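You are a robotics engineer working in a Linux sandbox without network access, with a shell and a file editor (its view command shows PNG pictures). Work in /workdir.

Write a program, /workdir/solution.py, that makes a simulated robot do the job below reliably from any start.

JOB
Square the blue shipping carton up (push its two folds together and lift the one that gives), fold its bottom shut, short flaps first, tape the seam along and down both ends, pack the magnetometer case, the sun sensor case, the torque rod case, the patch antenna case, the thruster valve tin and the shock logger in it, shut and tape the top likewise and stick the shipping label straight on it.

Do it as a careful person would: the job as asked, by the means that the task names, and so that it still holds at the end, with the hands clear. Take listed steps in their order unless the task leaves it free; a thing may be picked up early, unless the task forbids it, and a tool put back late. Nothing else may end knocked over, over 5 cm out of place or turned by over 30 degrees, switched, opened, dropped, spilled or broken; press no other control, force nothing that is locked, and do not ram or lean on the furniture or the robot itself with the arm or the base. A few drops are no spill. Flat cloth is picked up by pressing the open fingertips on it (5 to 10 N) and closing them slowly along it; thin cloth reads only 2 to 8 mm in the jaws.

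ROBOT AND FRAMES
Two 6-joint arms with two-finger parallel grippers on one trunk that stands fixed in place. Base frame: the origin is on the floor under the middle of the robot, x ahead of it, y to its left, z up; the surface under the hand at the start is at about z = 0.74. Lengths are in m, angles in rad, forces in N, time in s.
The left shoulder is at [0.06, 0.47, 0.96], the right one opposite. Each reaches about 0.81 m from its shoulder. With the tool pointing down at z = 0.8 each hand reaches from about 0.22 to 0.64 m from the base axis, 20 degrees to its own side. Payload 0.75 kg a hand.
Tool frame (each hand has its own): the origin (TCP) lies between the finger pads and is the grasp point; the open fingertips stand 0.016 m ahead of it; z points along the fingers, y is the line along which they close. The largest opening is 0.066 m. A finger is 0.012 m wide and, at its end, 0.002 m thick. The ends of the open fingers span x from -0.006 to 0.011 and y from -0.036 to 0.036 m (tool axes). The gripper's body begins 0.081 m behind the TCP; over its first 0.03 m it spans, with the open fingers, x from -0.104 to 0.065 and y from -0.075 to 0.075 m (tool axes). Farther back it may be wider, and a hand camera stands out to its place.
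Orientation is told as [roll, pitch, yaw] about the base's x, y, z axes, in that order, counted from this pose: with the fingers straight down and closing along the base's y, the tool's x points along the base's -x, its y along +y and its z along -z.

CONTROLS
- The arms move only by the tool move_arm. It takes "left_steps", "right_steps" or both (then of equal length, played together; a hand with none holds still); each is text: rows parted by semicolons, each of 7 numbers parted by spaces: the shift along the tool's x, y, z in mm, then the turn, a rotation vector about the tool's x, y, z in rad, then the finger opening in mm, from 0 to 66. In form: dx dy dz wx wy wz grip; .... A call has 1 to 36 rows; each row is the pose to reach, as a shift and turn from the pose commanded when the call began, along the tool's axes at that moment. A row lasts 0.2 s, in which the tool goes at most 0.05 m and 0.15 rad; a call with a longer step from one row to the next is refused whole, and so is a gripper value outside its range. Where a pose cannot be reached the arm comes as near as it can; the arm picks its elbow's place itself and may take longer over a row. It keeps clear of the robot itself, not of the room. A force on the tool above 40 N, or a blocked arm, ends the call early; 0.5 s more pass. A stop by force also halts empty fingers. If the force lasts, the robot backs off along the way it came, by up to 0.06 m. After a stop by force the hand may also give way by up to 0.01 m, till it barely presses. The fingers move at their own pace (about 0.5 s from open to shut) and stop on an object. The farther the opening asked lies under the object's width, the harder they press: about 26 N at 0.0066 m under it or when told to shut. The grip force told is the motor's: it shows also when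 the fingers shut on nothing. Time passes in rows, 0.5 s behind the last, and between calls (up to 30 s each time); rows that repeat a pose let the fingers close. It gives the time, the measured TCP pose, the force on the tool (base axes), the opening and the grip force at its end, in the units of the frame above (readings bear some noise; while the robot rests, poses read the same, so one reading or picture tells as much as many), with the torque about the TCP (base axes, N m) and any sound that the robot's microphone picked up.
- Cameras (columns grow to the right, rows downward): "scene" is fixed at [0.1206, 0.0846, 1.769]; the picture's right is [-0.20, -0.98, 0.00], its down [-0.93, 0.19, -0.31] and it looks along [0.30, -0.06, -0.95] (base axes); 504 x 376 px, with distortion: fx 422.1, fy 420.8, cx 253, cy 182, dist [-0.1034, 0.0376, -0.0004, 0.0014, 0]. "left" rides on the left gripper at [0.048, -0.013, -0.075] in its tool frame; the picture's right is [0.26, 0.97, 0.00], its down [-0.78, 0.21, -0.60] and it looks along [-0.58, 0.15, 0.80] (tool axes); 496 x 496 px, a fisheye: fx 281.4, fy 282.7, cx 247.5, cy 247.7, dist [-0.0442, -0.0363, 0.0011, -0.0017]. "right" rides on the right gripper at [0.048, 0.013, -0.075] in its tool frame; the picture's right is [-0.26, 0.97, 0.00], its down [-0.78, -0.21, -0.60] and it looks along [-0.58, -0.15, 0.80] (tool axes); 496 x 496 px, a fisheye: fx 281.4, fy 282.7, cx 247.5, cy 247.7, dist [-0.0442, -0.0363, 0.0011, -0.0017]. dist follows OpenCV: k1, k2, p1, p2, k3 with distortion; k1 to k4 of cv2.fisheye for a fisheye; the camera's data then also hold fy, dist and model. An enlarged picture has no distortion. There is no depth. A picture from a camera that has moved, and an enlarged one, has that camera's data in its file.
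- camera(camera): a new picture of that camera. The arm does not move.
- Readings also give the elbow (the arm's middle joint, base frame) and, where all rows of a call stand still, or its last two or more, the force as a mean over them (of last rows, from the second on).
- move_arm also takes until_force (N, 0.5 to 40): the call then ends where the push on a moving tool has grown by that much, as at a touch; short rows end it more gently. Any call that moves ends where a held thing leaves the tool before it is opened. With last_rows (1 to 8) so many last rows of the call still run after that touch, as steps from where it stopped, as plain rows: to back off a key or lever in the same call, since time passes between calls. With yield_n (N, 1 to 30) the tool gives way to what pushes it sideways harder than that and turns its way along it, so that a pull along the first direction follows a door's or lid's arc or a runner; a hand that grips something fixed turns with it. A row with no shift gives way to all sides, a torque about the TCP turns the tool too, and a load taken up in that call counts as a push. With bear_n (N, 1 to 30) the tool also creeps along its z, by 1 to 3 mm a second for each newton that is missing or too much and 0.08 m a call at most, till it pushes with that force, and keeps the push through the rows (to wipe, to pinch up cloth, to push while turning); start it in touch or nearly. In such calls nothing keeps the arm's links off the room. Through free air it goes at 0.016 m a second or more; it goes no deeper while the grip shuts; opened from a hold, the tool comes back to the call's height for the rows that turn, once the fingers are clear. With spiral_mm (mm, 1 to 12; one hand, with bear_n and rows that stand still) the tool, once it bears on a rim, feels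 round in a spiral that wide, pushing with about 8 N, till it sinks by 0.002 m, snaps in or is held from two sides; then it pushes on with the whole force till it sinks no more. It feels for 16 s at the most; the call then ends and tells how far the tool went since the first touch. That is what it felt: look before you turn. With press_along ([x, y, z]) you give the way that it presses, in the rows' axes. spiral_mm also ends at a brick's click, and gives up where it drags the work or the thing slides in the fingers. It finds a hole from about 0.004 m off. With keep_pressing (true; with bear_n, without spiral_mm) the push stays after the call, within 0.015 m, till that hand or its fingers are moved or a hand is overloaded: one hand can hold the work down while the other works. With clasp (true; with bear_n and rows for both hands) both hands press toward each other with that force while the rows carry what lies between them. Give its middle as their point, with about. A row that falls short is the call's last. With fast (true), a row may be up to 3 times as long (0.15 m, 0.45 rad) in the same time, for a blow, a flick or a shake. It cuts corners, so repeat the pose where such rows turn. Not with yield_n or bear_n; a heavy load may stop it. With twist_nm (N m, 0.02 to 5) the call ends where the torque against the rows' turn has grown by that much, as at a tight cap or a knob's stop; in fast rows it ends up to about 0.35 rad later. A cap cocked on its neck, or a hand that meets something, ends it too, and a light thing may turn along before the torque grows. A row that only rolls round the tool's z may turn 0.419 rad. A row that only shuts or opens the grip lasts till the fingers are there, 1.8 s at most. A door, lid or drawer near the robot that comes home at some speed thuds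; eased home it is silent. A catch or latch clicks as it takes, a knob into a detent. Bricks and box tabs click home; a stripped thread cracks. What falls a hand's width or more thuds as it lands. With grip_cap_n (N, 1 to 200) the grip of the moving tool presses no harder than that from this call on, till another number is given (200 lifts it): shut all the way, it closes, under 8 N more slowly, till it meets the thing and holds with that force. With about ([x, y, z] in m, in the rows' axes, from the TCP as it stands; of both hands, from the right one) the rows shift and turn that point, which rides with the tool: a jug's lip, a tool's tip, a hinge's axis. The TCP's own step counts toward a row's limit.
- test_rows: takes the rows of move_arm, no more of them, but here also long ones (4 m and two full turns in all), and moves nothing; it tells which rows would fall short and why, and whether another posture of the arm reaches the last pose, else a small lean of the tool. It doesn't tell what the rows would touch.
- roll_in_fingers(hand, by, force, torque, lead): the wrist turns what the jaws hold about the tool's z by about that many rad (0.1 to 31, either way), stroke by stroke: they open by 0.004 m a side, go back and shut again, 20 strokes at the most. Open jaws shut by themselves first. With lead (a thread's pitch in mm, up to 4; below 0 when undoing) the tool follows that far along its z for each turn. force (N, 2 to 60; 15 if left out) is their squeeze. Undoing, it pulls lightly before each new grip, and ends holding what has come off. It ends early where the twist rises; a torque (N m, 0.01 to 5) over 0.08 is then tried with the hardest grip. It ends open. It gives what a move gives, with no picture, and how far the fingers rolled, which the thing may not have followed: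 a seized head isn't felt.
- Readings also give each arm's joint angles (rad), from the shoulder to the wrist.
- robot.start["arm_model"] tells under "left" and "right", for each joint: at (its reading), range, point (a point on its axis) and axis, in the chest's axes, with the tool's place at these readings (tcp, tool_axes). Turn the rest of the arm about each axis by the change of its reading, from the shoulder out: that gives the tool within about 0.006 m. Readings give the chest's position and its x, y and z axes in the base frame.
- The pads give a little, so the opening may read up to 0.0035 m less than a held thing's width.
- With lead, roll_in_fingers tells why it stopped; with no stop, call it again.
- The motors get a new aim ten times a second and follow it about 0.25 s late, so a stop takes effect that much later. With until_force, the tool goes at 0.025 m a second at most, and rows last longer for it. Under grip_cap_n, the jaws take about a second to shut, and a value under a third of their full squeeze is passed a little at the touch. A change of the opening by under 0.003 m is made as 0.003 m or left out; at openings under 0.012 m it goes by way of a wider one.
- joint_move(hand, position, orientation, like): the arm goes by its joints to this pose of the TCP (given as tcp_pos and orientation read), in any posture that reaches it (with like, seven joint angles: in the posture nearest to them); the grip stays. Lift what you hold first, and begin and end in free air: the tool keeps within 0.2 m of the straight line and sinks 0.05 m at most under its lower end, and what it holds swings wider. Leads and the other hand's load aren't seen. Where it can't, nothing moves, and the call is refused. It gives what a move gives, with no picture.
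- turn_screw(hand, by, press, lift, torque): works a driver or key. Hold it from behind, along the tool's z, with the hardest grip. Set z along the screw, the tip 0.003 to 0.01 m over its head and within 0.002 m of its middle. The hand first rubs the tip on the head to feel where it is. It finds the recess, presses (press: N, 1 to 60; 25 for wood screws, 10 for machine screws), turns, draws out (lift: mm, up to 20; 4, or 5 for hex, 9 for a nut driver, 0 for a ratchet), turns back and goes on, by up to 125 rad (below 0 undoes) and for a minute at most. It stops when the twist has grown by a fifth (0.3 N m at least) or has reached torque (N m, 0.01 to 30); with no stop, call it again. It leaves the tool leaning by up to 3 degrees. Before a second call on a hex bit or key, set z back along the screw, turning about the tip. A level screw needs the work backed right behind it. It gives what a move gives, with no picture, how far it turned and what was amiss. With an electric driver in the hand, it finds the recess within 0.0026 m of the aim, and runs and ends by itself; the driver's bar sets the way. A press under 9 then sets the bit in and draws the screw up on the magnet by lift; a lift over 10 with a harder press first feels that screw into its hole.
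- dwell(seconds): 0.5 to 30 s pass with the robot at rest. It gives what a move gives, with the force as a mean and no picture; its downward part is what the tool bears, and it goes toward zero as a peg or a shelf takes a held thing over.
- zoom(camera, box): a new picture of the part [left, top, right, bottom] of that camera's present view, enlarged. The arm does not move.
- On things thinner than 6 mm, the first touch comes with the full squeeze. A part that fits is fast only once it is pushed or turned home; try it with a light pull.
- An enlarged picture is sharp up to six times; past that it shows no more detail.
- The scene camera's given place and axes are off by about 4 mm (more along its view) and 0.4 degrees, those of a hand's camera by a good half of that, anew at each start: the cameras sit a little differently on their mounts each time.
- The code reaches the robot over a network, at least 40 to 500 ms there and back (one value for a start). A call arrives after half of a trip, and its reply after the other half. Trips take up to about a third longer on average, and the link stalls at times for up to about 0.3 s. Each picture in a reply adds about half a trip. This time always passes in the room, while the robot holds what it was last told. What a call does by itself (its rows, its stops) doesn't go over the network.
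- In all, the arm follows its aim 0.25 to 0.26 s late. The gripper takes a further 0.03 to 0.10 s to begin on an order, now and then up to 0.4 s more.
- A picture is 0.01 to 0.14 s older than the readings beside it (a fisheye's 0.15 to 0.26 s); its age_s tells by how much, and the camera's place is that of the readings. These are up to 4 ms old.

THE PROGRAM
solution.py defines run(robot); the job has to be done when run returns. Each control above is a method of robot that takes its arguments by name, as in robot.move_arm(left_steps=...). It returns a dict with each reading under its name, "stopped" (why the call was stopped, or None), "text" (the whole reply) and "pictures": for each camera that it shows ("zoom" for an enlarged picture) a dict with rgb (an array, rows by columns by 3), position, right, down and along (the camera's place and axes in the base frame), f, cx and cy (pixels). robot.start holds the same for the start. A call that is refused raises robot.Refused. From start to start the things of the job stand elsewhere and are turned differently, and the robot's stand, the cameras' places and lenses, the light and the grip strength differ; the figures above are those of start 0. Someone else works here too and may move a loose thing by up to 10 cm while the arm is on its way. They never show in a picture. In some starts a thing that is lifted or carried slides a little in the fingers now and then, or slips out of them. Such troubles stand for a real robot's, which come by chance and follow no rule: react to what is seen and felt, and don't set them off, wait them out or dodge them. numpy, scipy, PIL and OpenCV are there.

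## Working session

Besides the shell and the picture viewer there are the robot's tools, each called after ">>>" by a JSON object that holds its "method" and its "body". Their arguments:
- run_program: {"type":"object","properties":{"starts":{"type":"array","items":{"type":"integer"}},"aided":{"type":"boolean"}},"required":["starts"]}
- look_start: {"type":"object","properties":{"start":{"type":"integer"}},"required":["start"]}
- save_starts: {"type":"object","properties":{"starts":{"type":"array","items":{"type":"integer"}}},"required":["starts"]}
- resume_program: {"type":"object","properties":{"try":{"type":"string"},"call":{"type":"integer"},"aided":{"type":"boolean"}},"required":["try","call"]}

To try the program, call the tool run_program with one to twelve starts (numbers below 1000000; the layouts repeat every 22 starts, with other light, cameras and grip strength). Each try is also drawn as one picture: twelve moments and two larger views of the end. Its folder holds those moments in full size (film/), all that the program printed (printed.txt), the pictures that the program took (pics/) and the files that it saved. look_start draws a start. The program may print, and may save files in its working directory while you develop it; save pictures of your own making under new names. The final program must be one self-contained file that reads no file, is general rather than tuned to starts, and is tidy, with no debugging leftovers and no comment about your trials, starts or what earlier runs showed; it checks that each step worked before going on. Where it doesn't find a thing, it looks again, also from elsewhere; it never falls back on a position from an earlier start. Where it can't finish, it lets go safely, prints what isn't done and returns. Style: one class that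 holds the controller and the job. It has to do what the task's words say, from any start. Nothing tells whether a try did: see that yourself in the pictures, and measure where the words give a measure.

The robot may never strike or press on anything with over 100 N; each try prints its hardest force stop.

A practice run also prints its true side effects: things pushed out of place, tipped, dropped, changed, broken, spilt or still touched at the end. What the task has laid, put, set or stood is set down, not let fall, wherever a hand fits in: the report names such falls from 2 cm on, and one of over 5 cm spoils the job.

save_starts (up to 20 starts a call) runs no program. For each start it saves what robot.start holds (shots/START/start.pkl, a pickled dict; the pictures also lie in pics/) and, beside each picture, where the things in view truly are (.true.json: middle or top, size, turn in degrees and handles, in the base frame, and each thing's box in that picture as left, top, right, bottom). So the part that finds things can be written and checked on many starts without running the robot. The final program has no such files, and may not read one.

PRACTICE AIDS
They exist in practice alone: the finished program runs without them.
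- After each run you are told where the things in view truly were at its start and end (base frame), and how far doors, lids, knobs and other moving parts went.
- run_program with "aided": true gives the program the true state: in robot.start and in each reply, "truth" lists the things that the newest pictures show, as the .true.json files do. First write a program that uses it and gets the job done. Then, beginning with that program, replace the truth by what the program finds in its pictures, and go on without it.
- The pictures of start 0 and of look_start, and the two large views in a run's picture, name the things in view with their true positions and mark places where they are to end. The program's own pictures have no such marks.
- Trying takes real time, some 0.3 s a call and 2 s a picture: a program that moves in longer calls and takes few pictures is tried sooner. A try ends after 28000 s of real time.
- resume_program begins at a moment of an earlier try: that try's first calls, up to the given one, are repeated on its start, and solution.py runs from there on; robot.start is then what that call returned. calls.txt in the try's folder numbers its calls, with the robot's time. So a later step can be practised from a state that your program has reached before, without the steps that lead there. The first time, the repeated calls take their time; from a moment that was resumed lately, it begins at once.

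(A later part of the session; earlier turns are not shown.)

View /tmp/a.png

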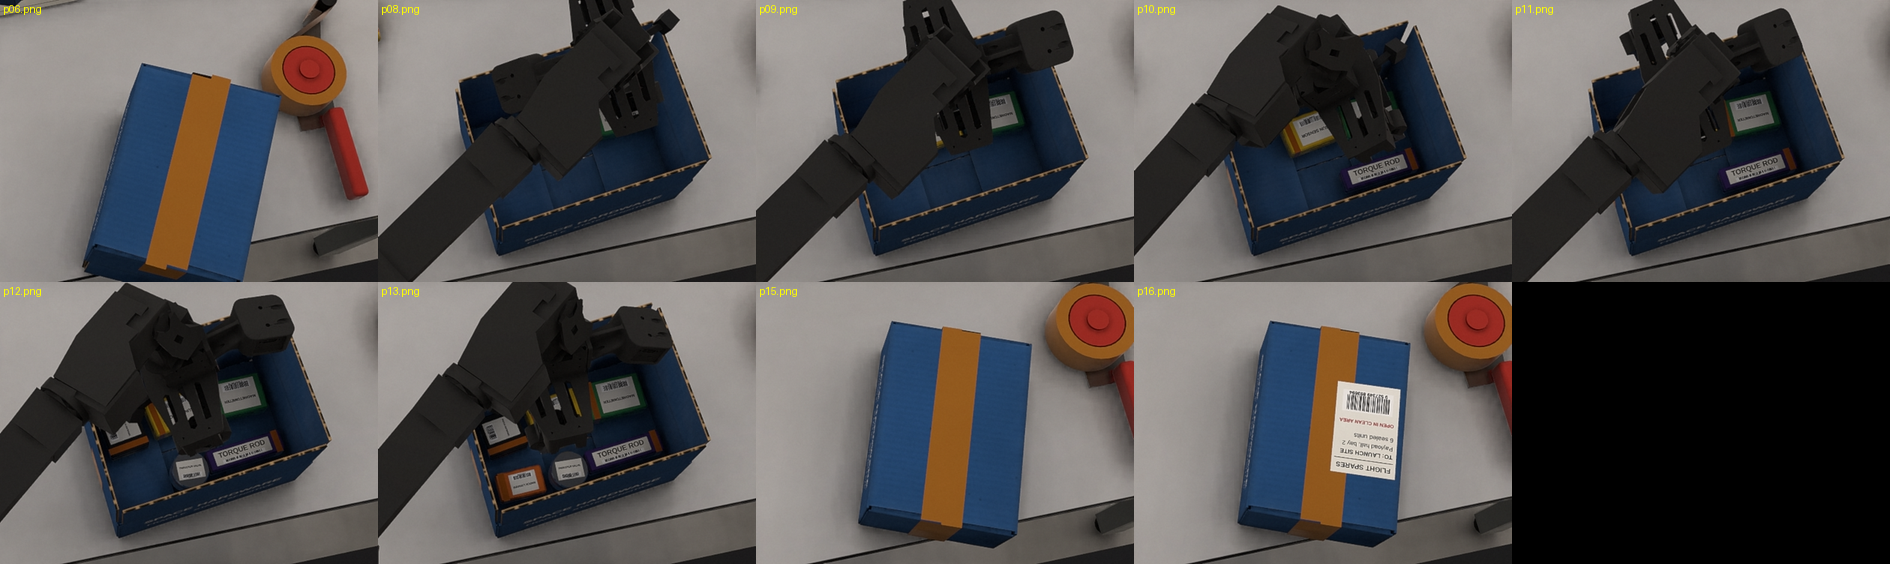

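```bash
cd /workdir/runs/096_start9; grep -v "mv |\|  <\|easiest\|fit \|truth\|^  File\|^    [~a-z]\|checkp" log.txt | cut -c1-190; cd ../096_start2; sed -n '/== 5/,/== 7/p' log.txt | grep -v "easiest" | sed 's/| l [^|]*| r/r/' | cut -c1-150 | sed -n '/fit tape scene/,$p' | tail -62
```

```text
== go
== 0 find the things
== 1 check the arms by their cameras
== 2 make room
== 3 square the carton up
== 4 stand it bottom up
NOTE 0.35,0.00,92 
== 5 shut and tape its bottom
== 6 put the tape gun down
[221] t=565 STOP stopped in row 10 (right hand): the held thing left the tool; the commanded pose is now the measured | l [0.149 0.609 1.043] e[-1 -2  0] F[1 1 2] g40.0 | r [ 0.42  -0.426  1
Mishap: the tape gun slipped out of the right hand.
NOTE 0.35,-0.15,135 e0.60
== 7 turn the carton over
Mishap: the tape gun is nowhere to be seen.
Mishap: the tape gun is nowhere to be seen.
Mishap: the tape gun is nowhere to be seen.
Traceback (most recent call last):
<run_path>.Failed: the tape gun is nowhere to be seen

[322] t=665 end | l [0.149 0.609 1.043] e[-1 -2  0] F[ 0 -1  0] g40.0 | r [ 0.15  -0.612  1.043] e[-1  0  0] F[ 2 -3  2] g40.0
  [163] fit tape right 0.77 [ 0.582 -0.242  0.912] 150.3  [-0.7 -0.1  0.1 -0.1  1.5  0.7]
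[164] t=408 mv r [ 0.605 -0.246  0.949] e[ 0 -1 -3] F[14  0 -6] g21.7/32
[165] t=410 mv r [ 0.595 -0.24   0.949] e[ 2 -2 -2] F[15  0 -5] g21.7/32
      <166 rip>
[166] t=411 mv r [ 0.594 -0.24   0.951] e[ 3 -4 -1] F[16 -2 -6] g21.7/32
[167] t=412 mv r [ 0.593 -0.241  0.952] e[ 5 -5  0] F[16 -2 -5] g21.7/33
[168] t=413 mv r [ 0.592 -0.241  0.952] e[ 6 -7  1] F[18 -2 -5] g21.7/32
      <169 rip, rip>
[169] t=417 mv r [ 0.588 -0.24   0.993] e[ 6 -8 -2] F[ 5 -2 -9] g21.8/32
[172] t=434 mv r [ 0.48  -0.171  1.137] e[2 0 0] F[7 2 0] g21.8/33
[173] t=436 mv r [ 0.46  -0.159  1.145] e[1 1 1] F[ 7  3 -1] g21.7/32
  [175] fit tape right 0.73 [ 0.47  -0.173  1.1  ] 150.1  [-0.8 -0.   0.1 -0.1  1.5  0.7]
[176] t=439 mv r [ 0.458 -0.16   1.139] e[0 1 0] F[ 0  1 -1] g21.7/32
[177] t=441 mv r [ 0.459 -0.159  1.126] e[1 2 2] F[6 4 0] g21.7/32
[178] t=442 mv r [ 0.459 -0.159  1.126] e[1 1 5] F[7 3 1] g21.7/33
[179] t=443 mv r [ 0.458 -0.16   1.126] e[1 1 8] F[6 4 3] g21.7/32
      <180 rip>
[180] t=444 mv r [ 0.458 -0.16   1.126] e[ 0  1 10] F[5 3 2] g21.7/32
      <181 rip, rip, rip, rip>
[181] t=450 mv r [ 0.378 -0.113  1.129] e[ 2  0 16] F[6 3 4] g21.7/32
[182] t=455 mv r [ 0.377 -0.112  1.129] e[ 0  1 16] F[4 2 3] g21.7/32
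[183] t=458 mv r [ 0.377 -0.113  1.128] e[ 0  1 16] F[3 3 1] g21.7/32
      <184 rip, rip, rip, rip, rip, rip>
      <185 rip>
[186] t=478 mv r [0.081 0.058 1.098] e[-1  1 -1] F[ 2 -7 -7] g21.7/32
[187] t=484 mv r [0.05  0.076 1.02 ] e[16 -9 40] F[ 4 -7 -4] g21.7/32
  [189] fit tape right 0.66 [0.088 0.047 1.02 ] -31.1  [-0.7 -0.1  0.1 -0.2  1.6  0.7]
[190] t=487 mv r [0.059 0.072 1.019] e[19 -9 39] F[-4  9 -5] g21.7/32
[191] t=489 mv r [0.066 0.065 1.016] e[14 -9 36] F[-8  9 -4] g21.7/32
      <192 rip>
[192] t=490 mv r [0.066 0.064 1.016] e[12 -9 36] F[-7 10 -5] g21.7/32
[193] t=491 mv r [0.067 0.063 1.016] e[10 -9 35] F[-8 10 -6] g21.7/32
      <194 rip, rip>
[194] t=494 mv r [0.067 0.064 0.971] e[ 6 -5 34] F[-2  0 -2] g21.8/33
[196] t=504 mv r [0.11  0.043 1.053] e[ 26 -12  30] F[-2  0 -7] g21.8/33
      <197 snap>
[197] t=507 mv r [0.155 0.016 1.183] e[ 51 -29  23] F[ 0  1 -8] g21.8/32
[198] t=508 mv r [0.155 0.016 1.184] e[ 52 -29  24] F[ 0  0 -7] g21.8/33
      <200 rip>
[201] t=525 mv r [ 0.559 -0.216  1.091] e[ 39 -18 -59] F[-6 -1  1] g22.1/33
  [202] fit carton scene 0.64 [ 0.334 -0.092  0.876] 153.6 [90. 90. 90. 90. 90.] 
  [202] fit carton scene 0.67 [ 0.334 -0.091  0.876] 153.1 [91. 37. 90. 55. 90.] 
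  [203] fit carton scene 0.65 [ 0.351 -0.101  0.876] 153.2 [90. 90. 90. 90. 90.] 
  [202] fit carton scene 0.72 [ 0.351 -0.101  0.876] 153.2 [90. 90. 90. 90. 89.] 
  [204] fit carton scene 0.54 [ 0.349 -0.099  0.876] 153.2 [91. 54. 90. 56. 90.] 
  [205] fit carton scene 0.20 [0.319 0.047 0.876] 151.8 [90. 48. 90. 54. 90.] 
  [202] fit carton scene 0.69 [ 0.334 -0.091  0.876] 153.0 [91. 37. 90. 55. 90.] 
 truth ([0.312, -0.168, 0.897], -29.0, 90) bbf=90 bw=88 fbf=90 lbf=90 btf=2 lw=92 ftf=0 ltf=0 rw=92 rtf=-0 rbf=90
checkpoint s5 call 206
== 6 put the tape gun down
      <207 snap>
[208] t=539 mv r [ 0.477 -0.37   0.878] e[  3   1 -74] F[1 0 2] g21.5/33
  [210] fit tape right 0.25 [ 0.494 -0.351  0.842] 9.7  [-0.8 -0.   0.1 -0.2  1.5  0.6]
  [212] fit tape right 0.23 [ 0.494 -0.351  0.841] 11.1  [-0.8 -0.   0.1 -0.2  1.5  0.6]
[213] t=548 mv r [ 0.429 -0.364  0.827] e[ -5   5 -71] F[ 7  1 -6] g21.7/33
[215] t=553 STOP stopped in row 18 (right hand): the force on the tool passed its limit at 57 N (the readings are fro r [ 0.363 -0.348  0.744] e[-18  
[216] t=554 mv r [ 0.363 -0.348  0.744] e[0 0 0] F[-1  0  1] g21.8/9
[218] t=557 mv r [ 0.386 -0.358  0.831] e[-1  1  1] F[ 0  0 -3] g39.8
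 truth ([0.282, -0.156, 0.876], -28.0, 90) bbf=90 bw=88 fbf=90 lbf=90 btf=1 lw=92 ftf=1 ltf=0 rw=92 rtf=-0 rbf=90
checkpoint s6 call 219
NOTE 0.35,-0.10,153 e0.00
== 7 turn the carton over
```

```bash
cd /workdir; ls; wc src/*; cat src/00_head.py src/05_shapes.py
```

```text
dev
pics
runs
shots
solution.py
src
start0
    216    1137    7593 src/00_head.py
    126     982    6661 src/05_shapes.py
    185    1353    9996 src/10_sight.py
    269    1548   13632 src/30_motion.py
    262    1761   15339 src/40_seeing.py
    129     924    7431 src/50_square.py
    153    1039    8476 src/55_carry.py
    109     702    5713 src/60_flaps.py
    209    1266   11188 src/65_tape.py
    145     869    7472 src/70_pack.py
     63     296    2954 src/75_label.py
     70     308    3129 src/80_job.py
    109     822    7340 src/dev.py
     39     173    2776 src/dry.py
     15      85    1037 src/dry_more.py
      4     100     524 src/dryall.sh
      3      50     356 src/lg.sh
      2      10      84 src/mk.sh
      0       0       0 src/old
      5      11     151 src/sub.py
      6      42     333 src/t1.py
      9      84     571 src/t2.py
      2      21     166 src/t3.py
      8      51     499 src/t4.py
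     52     519    3836 src/tlib.py
     17     106     720 src/tr.py
      3      49     323 src/v.sh
      7      76     573 src/y.py
     17     199    1376 src/y0.py
     10      49     605 src/y1.py
     22     287    2119 src/y2.py
     15     173    1043 src/y3.py
     16     181    1404 src/ychain.py
   2297   15273  125420 total
"""Square up, tape, pack and label a shipping carton with two arms.

Poses are 4 x 4 matrices in the base frame. A hand's pose is that of the point between its fingertips.
"""
import itertools
import math
import re

import cv2
import numpy as np
from scipy.sparse.csgraph import dijkstra
from scipy.spatial.distance import cdist
from scipy.spatial.transform import Rotation

LEFT, RIGHT = HANDS = ("left", "right")
OTHER, SIDES = {LEFT: RIGHT, RIGHT: LEFT}, ((LEFT, 1), (RIGHT, -1))
UP = np.array([0.0, 0.0, 1.0])
TABLE = 0.74
rad = math.radians


class Failed(Exception):
    """A step of the job could not be done."""


# ---------------------------------------------------------------- geometry

def vec(*values):
    return np.array(values, float)


def unit(v):
    return np.asarray(v, float) / np.linalg.norm(v, axis=-1, keepdims=True)


def heading(angle):
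    return vec(math.cos(angle), math.sin(angle), 0)


def azimuth(v):
    return math.atan2(v[1], v[0])


def wrap(angle, period=2 * math.pi):
    return (angle + period / 2) % period - period / 2


def rot(rotvec):
    return cv2.Rodrigues(np.asarray(rotvec, float))[0]


def rotvec(R):
    return Rotation.from_matrix(R).as_rotvec()


def pose(p=(0, 0, 0), R=None):
    T = np.eye(4)
    T[:3, 3] = p
    if R is not None:
        T[:3, :3] = R
    return T


def facing(p, z, x=None, y=None):
    """The pose at p with this z axis and with its x or y axis as near as can be to the one given."""
    z = unit(z)
    x = unit(np.cross(y if x is None else np.cross(z, x), z))
    return pose(p, np.column_stack([x, np.cross(z, x), z]))


def upright(p, yaw):
    return pose(p, rot(UP * yaw))


def apply(T, points):
    return np.asarray(points, float) @ T[:3, :3].T + T[:3, 3]


def inverse(T):
    return pose(-T[:3, :3].T @ T[:3, 3], T[:3, :3].T)


def shifted(T, by):
    return pose(by) @ T


def backed(T, by):
    """The hand pose drawn back along its fingers."""
    return T @ pose((0, 0, -by))


def pitched(degrees):
    return pose(R=rot((0, rad(degrees), 0)))


def rolled(degrees):
    return pose(R=rot((rad(degrees), 0, 0)))


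def turned(T, by, about):
    R = rot(by)
    return pose(about - R @ about, R) @ T


def blend(A, B, t):
    return pose(A[:3, 3] + (B[:3, 3] - A[:3, 3]) * t, A[:3, :3] @ rot(rotvec(A[:3, :3].T @ B[:3, :3]) * t))


def pointing(p, toward, tilt, **axis):
    """A hand at p whose fingers point down, but tilted by so many degrees toward a level direction."""
    return facing(p, toward * math.sin(rad(tilt)) - UP * math.cos(rad(tilt)), **axis)


def apart(A, B):
    """Distance and angle between two poses."""
    return np.linalg.norm(B[:3, 3] - A[:3, 3]), np.linalg.norm(rotvec(A[:3, :3].T @ B[:3, :3]))


# ---------------------------------------------------------------- the arms
# Joints: azimuth, shoulder, elbow, forearm roll, wrist bend, tool roll; right-handed on both arms.

SHOULDER = {LEFT: vec(0.06, 0.47, 0.96), RIGHT: vec(0.06, -0.47, 0.96)}
JOINT_SIGN = {LEFT: vec(-1, 1, 1, -1, 1, -1), RIGHT: np.ones(6)}
JOINT_LOW = vec(-3.054, -1.815, 0.035, -3.054, -1.833, -3.054)
JOINT_HIGH = vec(3.054, 1.222, 3.107, 3.054, 2.199, 3.054)
PARK = {LEFT: vec(1, -0.75, 2.2, 0, 1.55, 0), RIGHT: vec(-1, -0.75, 2.2, 0, 1.55, 0)}
SWING = vec(0.5, 0.5, 0.4, 0.2, 0.2, 0.15)  # about how far each joint moves the hand, in m a rad
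UPPER_ARM, FOREARM, HAND, TIP = vec(0.06, 0, 0.3), 0.3, 0.2157, 0.016
FINGERS_DOWN = np.diag([-1.0, 1.0, -1.0])
OPEN = 0.066
COMPLIANCE = vec(0.0062, 0.005, 0.0045, 0.011, 0.008, 0.05)  # rad a N m
NO_LOAD = (0, (0, 0, 0))


def chain(hand, q):
    """The fingertip pose, and a point on and the axis of each joint."""
    R, frames = np.eye(3), []
    for angle, axis in zip(q, np.eye(3)[[2, 1, 1, 2, 1, 2]]):
        R = R @ rot(axis * angle)
        frames.append((R, R @ axis))
    elbow = SHOULDER[hand] + frames[1][0] @ UPPER_ARM
    wrist = elbow + frames[2][0][:, 2] * FOREARM
    points = np.array([SHOULDER[hand], SHOULDER[hand], elbow, wrist, wrist, wrist])
    return pose(wrist + R[:, 2] * HAND, R), points, np.array([axis for _, axis in frames])


def forward(hand, q):
    return chain(hand, q)[0]


def joint_room(q):
    return min((q - JOINT_LOW).min(), (JOINT_HIGH - q).min())


def spare_reach(hand, T):
    return np.linalg.norm(UPPER_ARM) + FOREARM - math.dist(backed(T, HAND)[:3, 3], SHOULDER[hand])


def postures(hand, T):
    """The two sets of joint angles that give a fingertip pose, or none if it is too far or too near."""
    w = backed(T, HAND)[:3, 3] - SHOULDER[hand]
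    d, upper, crank = np.linalg.norm(w), np.linalg.norm(UPPER_ARM), math.atan2(UPPER_ARM[0], UPPER_ARM[2])
    if not 0.1 < d < upper + FOREARM - 0.003:
        return []
    shoulder = math.atan2(math.hypot(w[0], w[1]), w[2]) - crank
    shoulder -= math.acos((upper ** 2 + d ** 2 - FOREARM ** 2) / (2 * upper * d))
    elbow = math.pi + crank - math.acos((upper ** 2 + FOREARM ** 2 - d ** 2) / (2 * upper * FOREARM))
    M = (rot(UP * azimuth(w)) @ rot((0, shoulder + elbow, 0))).T @ T[:3, :3]
    q = vec(azimuth(w), shoulder, elbow, math.atan2(M[1, 2], M[0, 2]), math.acos(np.clip(M[2, 2], -1, 1)),
            math.atan2(M[2, 1], -M[2, 0]))
    return sorted([q, wrap(q * vec(1, 1, 1, 1, -1, 1) + vec(0, 0, 0, math.pi, 0, math.pi))], key=lambda q: abs(q[3]))


def solve(hand, T, near=None):
    """Joint angles within their limits for a fingertip pose, nearest to the ones given, or None."""
    if near is None:
        return next((q for q in postures(hand, T) if joint_room(q) > 0.12), None)
    q = min((near + wrap(q - near) for q in postures(hand, T)), key=lambda q: np.abs(q - near).sum(), default=None)
    return q if q is not None and joint_room(q) > 0.03 else None


def rehearse(hand, poses, gap=None, start=None, least=0):
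    """How easily an arm follows poses, from 0 (not at all) to 1, and the joint angles to begin with.

    What counts is the least of its room in the joints, its spare reach, the bend of its wrist and its gap to things.
    """
    best, steps = (0, None), [(poses[0], True)]
    for A, B in zip(poses, poses[1:]):
        parts = 1 + int(np.dot(apart(A, B), (16, 4)))
        steps += [(blend(A, B, k / parts), False) for k in range(1, parts)] + [(B, True)]
    for q in postures(hand, poses[0]) if start is None else [start]:
        first, ease = q, 1 - 0.01 * np.abs(q[3::2]).sum()
        for T, key in steps:
            q = solve(hand, T, q)
            if q is None:
                break
            ease = min(ease, joint_room(q) / 0.3, spare_reach(hand, T) / 0.04, q[4] * np.sign(first[4]) / 0.25,
                       gap(q) / 0.02 if gap and key else 1)
            if ease <= max(best[0], least):
                break
        else:
            best = ease, first
    return best


def drag(hand, q, side, load):
    """How far each motor's aim has to lead its joint to bear the arm's weight and a load, and to beat friction."""
    T, points, axes = chain(hand, q)
    masses = (((points[1] + points[2]) / 2, 1.2, 2), ((points[2] + points[3]) / 2, 0.9, 3), (points[3], 0.5, 4),
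              (apply(T, (-0.01, 0, 0.08 - HAND)), 0.9, 6))
    weight = sum((np.cross(at - points, -9.81 * mass * UP) * axes).sum(1) * (np.arange(6) < borne_by)
                 for at, mass, borne_by in masses)
    carried = (np.cross(apply(T, load[1]) - points, -9.81 * load[0] * UP) * axes).sum(1)
    friction = vec(2.7, 10 + 0.85 * abs(weight[1]) + 2.5 * abs(carried[1]), 9.6, 3.2, 4.8, 3.6)
    return (friction * side - vec(0, 2.3, 1.4, 11, 6, 0) * weight) / 1000 - vec(0, 0.0049, 0.0105, 0, 0, 0) * carried



# ---------------------------------------------------------------- shapes
# The robot is a set of balls (x, y, z, radius). A thing is a set of boxes, each its middle and three half edges.

CORNERS = np.array([(x, y, z) for x in (-1, 1) for y in (-1, 1) for z in (-1, 1)])
EDGES = np.array([(a, b) for a in range(8) for b in range(a) if a ^ b in (1, 2, 4)])


def beads(*capsules):
    """Balls strung closely along capsules that are given as (from, to, radius)."""
    return np.array([[*p, r] for a, b, r in capsules
                     for p in np.linspace(a, b, 1 + math.ceil(math.dist(a, b) / max(r, 0.012)))])


def box(middle, size):
    return np.array([[middle, *np.diag(size) / 2]], float)


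def placed(T, boxes):
    return np.concatenate([apply(T, boxes[:, :1]), boxes[:, 1:] @ T[:3, :3].T], axis=1)


def drum(middle, radius, height, sides=24):
    slat = box((0, 0, 0), (2 * radius * math.cos(math.pi / sides / 2), 2 * math.pi * radius / sides, height))
    return np.vstack([placed(upright(middle, 2 * math.pi * k / sides), slat) for k in range(sides // 2)])


def corners(boxes):
    return boxes[:, :1] + CORNERS @ boxes[:, 1:]


def resting_on(T, like):
    """A pose at the place and the turn on the level of one pose, and at the height and the tilt of another."""
    turn = T[:3, :3] @ like[:3, :3].T
    return pose((*T[:2, 3], like[2, 3]), rot(UP * math.atan2(turn[1, 0] - turn[0, 1], turn[0, 0] + turn[1, 1])) @ like[:3, :3])


def balls_round(boxes, radius=0.012):
    """Balls along the edges of boxes."""
    return beads(*[(a, b, radius) for a, b in corners(boxes)[:, EDGES].reshape(-1, 2, 3)]) * (1, 1, 1, 0.3)


def clearance(balls, boxes):
    half = np.linalg.norm(boxes[:, 1:], axis=2)
    axes = boxes[:, 1:] / half[..., None]
    local = (balls[:, :3] @ axes.reshape(-1, 3).T).reshape(len(balls), -1, 3) - (axes * boxes[:, :1]).sum(2)
    return (np.linalg.norm(np.maximum(np.abs(local) - half, 0), axis=2) - balls[:, 3:]).min()


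FINGER = beads(((0.002, 0.001, -0.006), (-0.018, 0.01, -0.05), 0.007),
               ((0.002, 0.001, -0.006), (0.01, 0.01, -0.05), 0.007),
               ((-0.018, 0.01, -0.05), (-0.028, 0.018, -0.085), 0.012),
               ((0.01, 0.01, -0.05), (0.012, 0.018, -0.085), 0.012))
PALM = beads(((-0.022, -0.06, -0.112), (-0.022, 0.06, -0.112), 0.015),
             ((0.01, -0.06, -0.112), (0.01, 0.06, -0.112), 0.015),
             ((-0.004, 0, -0.135), (0, 0, -0.2), 0.04),
             ((-0.04, 0, -0.145), (-0.086, 0, -0.13), 0.03),
             ((0.03, 0, -0.115), (0.05, 0, -0.098), 0.016))


def finger_balls(opening):
    finger = FINGER + (0, opening / 2, 0, 0)
    return np.vstack([finger, finger * (1, -1, 1, 1)])


def arm_balls(hand, q, opening, *held):
    """The fingers, the rest of the gripper, what it holds, and the arm."""
    T, (shoulder, _, elbow, wrist, _, _), _ = chain(hand, q)
    near = np.vstack([finger_balls(opening), PALM, *held])
    links = np.vstack([np.linspace(shoulder, elbow, 7), np.linspace(elbow, wrist, 9)])
    return np.vstack([np.c_[apply(T, near[:, :3]), near[:, 3]], np.c_[links, [0.06] * 8 + [0.04] * 8]])


# The carton's frame lies in its middle, x along its length and z toward the flaps that are worked on.
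# Its sides are counted from the long one at -y, anticlockwise. Flaps are at 0 when straight and at 90 degrees when shut.
CARD, LENGTH, WIDTH, FLAP = 0.0035, 0.24, 0.17, 0.0855
HINGE, SLOT = (0.0505, 0.047), (0.0024, 0.004)
SQUARE, TOP, FLOOR = rad(90), HINGE[0] + CARD / 2, CARD / 2 - HINGE[1]
ACROSS = [(x, y, yaw) for x, yaw in ((0, 90), (0.03, 90), (0, 105), (0, 75), (0.07, 90)) for y in (0, -0.04, 0.04, -0.08, -0.12, -0.16)]
ASLANT = [(x, y, yaw) for x, yaw in ((0, 145), (0, 135), (0.03, 135), (0.03, 145), (-0.025, 145), (0.03, 125), (0.06, 130))
          for y in (-0.1, -0.13, -0.07, -0.16, -0.19)]
ASTRIDE, CLASP = 0.036, 0.06  # the openings with which the fingers span a fold and hold the carton


def carton_boxes(shear, upper, lower):
    side = WIDTH * heading(shear)
    nooks = np.array([vec(x * LENGTH, 0, 0) + y * side for x, y in ((-1, -1), (1, -1), (1, 1), (-1, 1))]) / 2
    boxes = []
    for i, (a, b) in enumerate(zip(nooks, np.roll(nooks, -1, 0))):
        along = unit(b - a)
        out = vec(along[1], -along[0], 0)
        middle = (a + b + out * CARD) / 2
        boxes.append([middle, (b - a) / 2 + along * 0.001, UP * HINGE[i % 2], out * CARD / 2])
        for z, angle in ((UP, upper[i]), (-UP, lower)):
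            flap = (z * math.cos(angle) - out * math.sin(angle)) * FLAP / 2
            boxes.append([middle + z * HINGE[i % 2] + flap, (b - a) / 2 - along * SLOT[i % 2], flap,
                          (out * math.cos(angle) + z * math.sin(angle)) * CARD / 2])
    return np.array(boxes)


CARTON, GUN, TAPE, LABEL = "carton", "tape gun", "tape", "shipping label"
ITEMS = {"magnetometer case": (0.075, 0.05, 0.028), "sun sensor case": (0.07, 0.045, 0.026),
         "torque rod case": (0.1, 0.028, 0.028), "patch antenna case": (0.055, 0.052, 0.022),
         "thruster valve tin": (0.048, 0.048, 0.032), "shock logger": (0.06, 0.036, 0.02)}
MAGNETOMETER, SUN_SENSOR, ROD, ANTENNA, TIN, LOGGER = ITEMS
SLOTS = {MAGNETOMETER: (-0.074, -0.036), SUN_SENSOR: (0.007, -0.036), ANTENNA: (0.079, -0.036),
         ROD: (-0.062, 0.033), TIN: (0.02, 0.033), LOGGER: (0.081, 0.033)}
PITCHES = (0, -12, 12, -24, 24, -36, -45)
LABEL_SIZE = (0.114, 0.076, 0.0004)
ROLLER, NOSE = vec(0.141, -0.049, 0), vec(0.145, -0.05, -0.029)
GUN_GRASP, GUN_PITCH, STEEP = facing((-0.046, -0.0175, -0.01), -UP, x=(1, 0, 0)), 50, 66
GUN_HOLD = turned(GUN_GRASP, (0, -rad(GUN_PITCH), 0), backed(GUN_GRASP, TIP)[:3, 3])
SHAPES = {name: box((0, 0, 0), size) for name, size in ITEMS.items()}
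SHAPES[TIN] = drum((0, 0, 0), ITEMS[TIN][0] / 2, ITEMS[TIN][2])
SHAPES[LABEL] = box((0, 0, 0), LABEL_SIZE)
SHAPES[GUN] = np.vstack([box((-0.0866, -0.017, 0.001), (0.13, 0.0185, 0.03)), drum((0.037, 0.01, 0), 0.053, 0.0535),
                         drum(ROLLER, 0.0115, 0.0565, 8),
                         placed(upright((0.092, 0.016, 0), rad(-61)), box((0, 0, 0), (0.078, 0.001, 0.053))),
                         placed(upright((0.13, -0.029, 0), rad(-29)), box((0, 0, 0), (0.045, 0.001, 0.053)))])
OUTLINES = {**SHAPES, **{name: box((0, 0, 0), np.subtract(size, 0.0016)) for name, size in ITEMS.items()},
            TIN: drum((0, 0, ITEMS[TIN][2] / 2 - 0.0005), ITEMS[TIN][0] / 2, 0.001)}
HEIGHTS = {GUN: 0.029, LABEL: 0.075, **{name: size[2] / 2 for name, size in ITEMS.items()}}
FEEDER = box((0.028, 0, -0.039), (0.125, 0.125, 0.074))
PLATFORM = box((-0.12, 0, 0.533), (0.6, 1.4, 0.6))
WORKTOP = ((0.2, -0.72), (0.85, 0.72))wc: src/old: Is a directory
```

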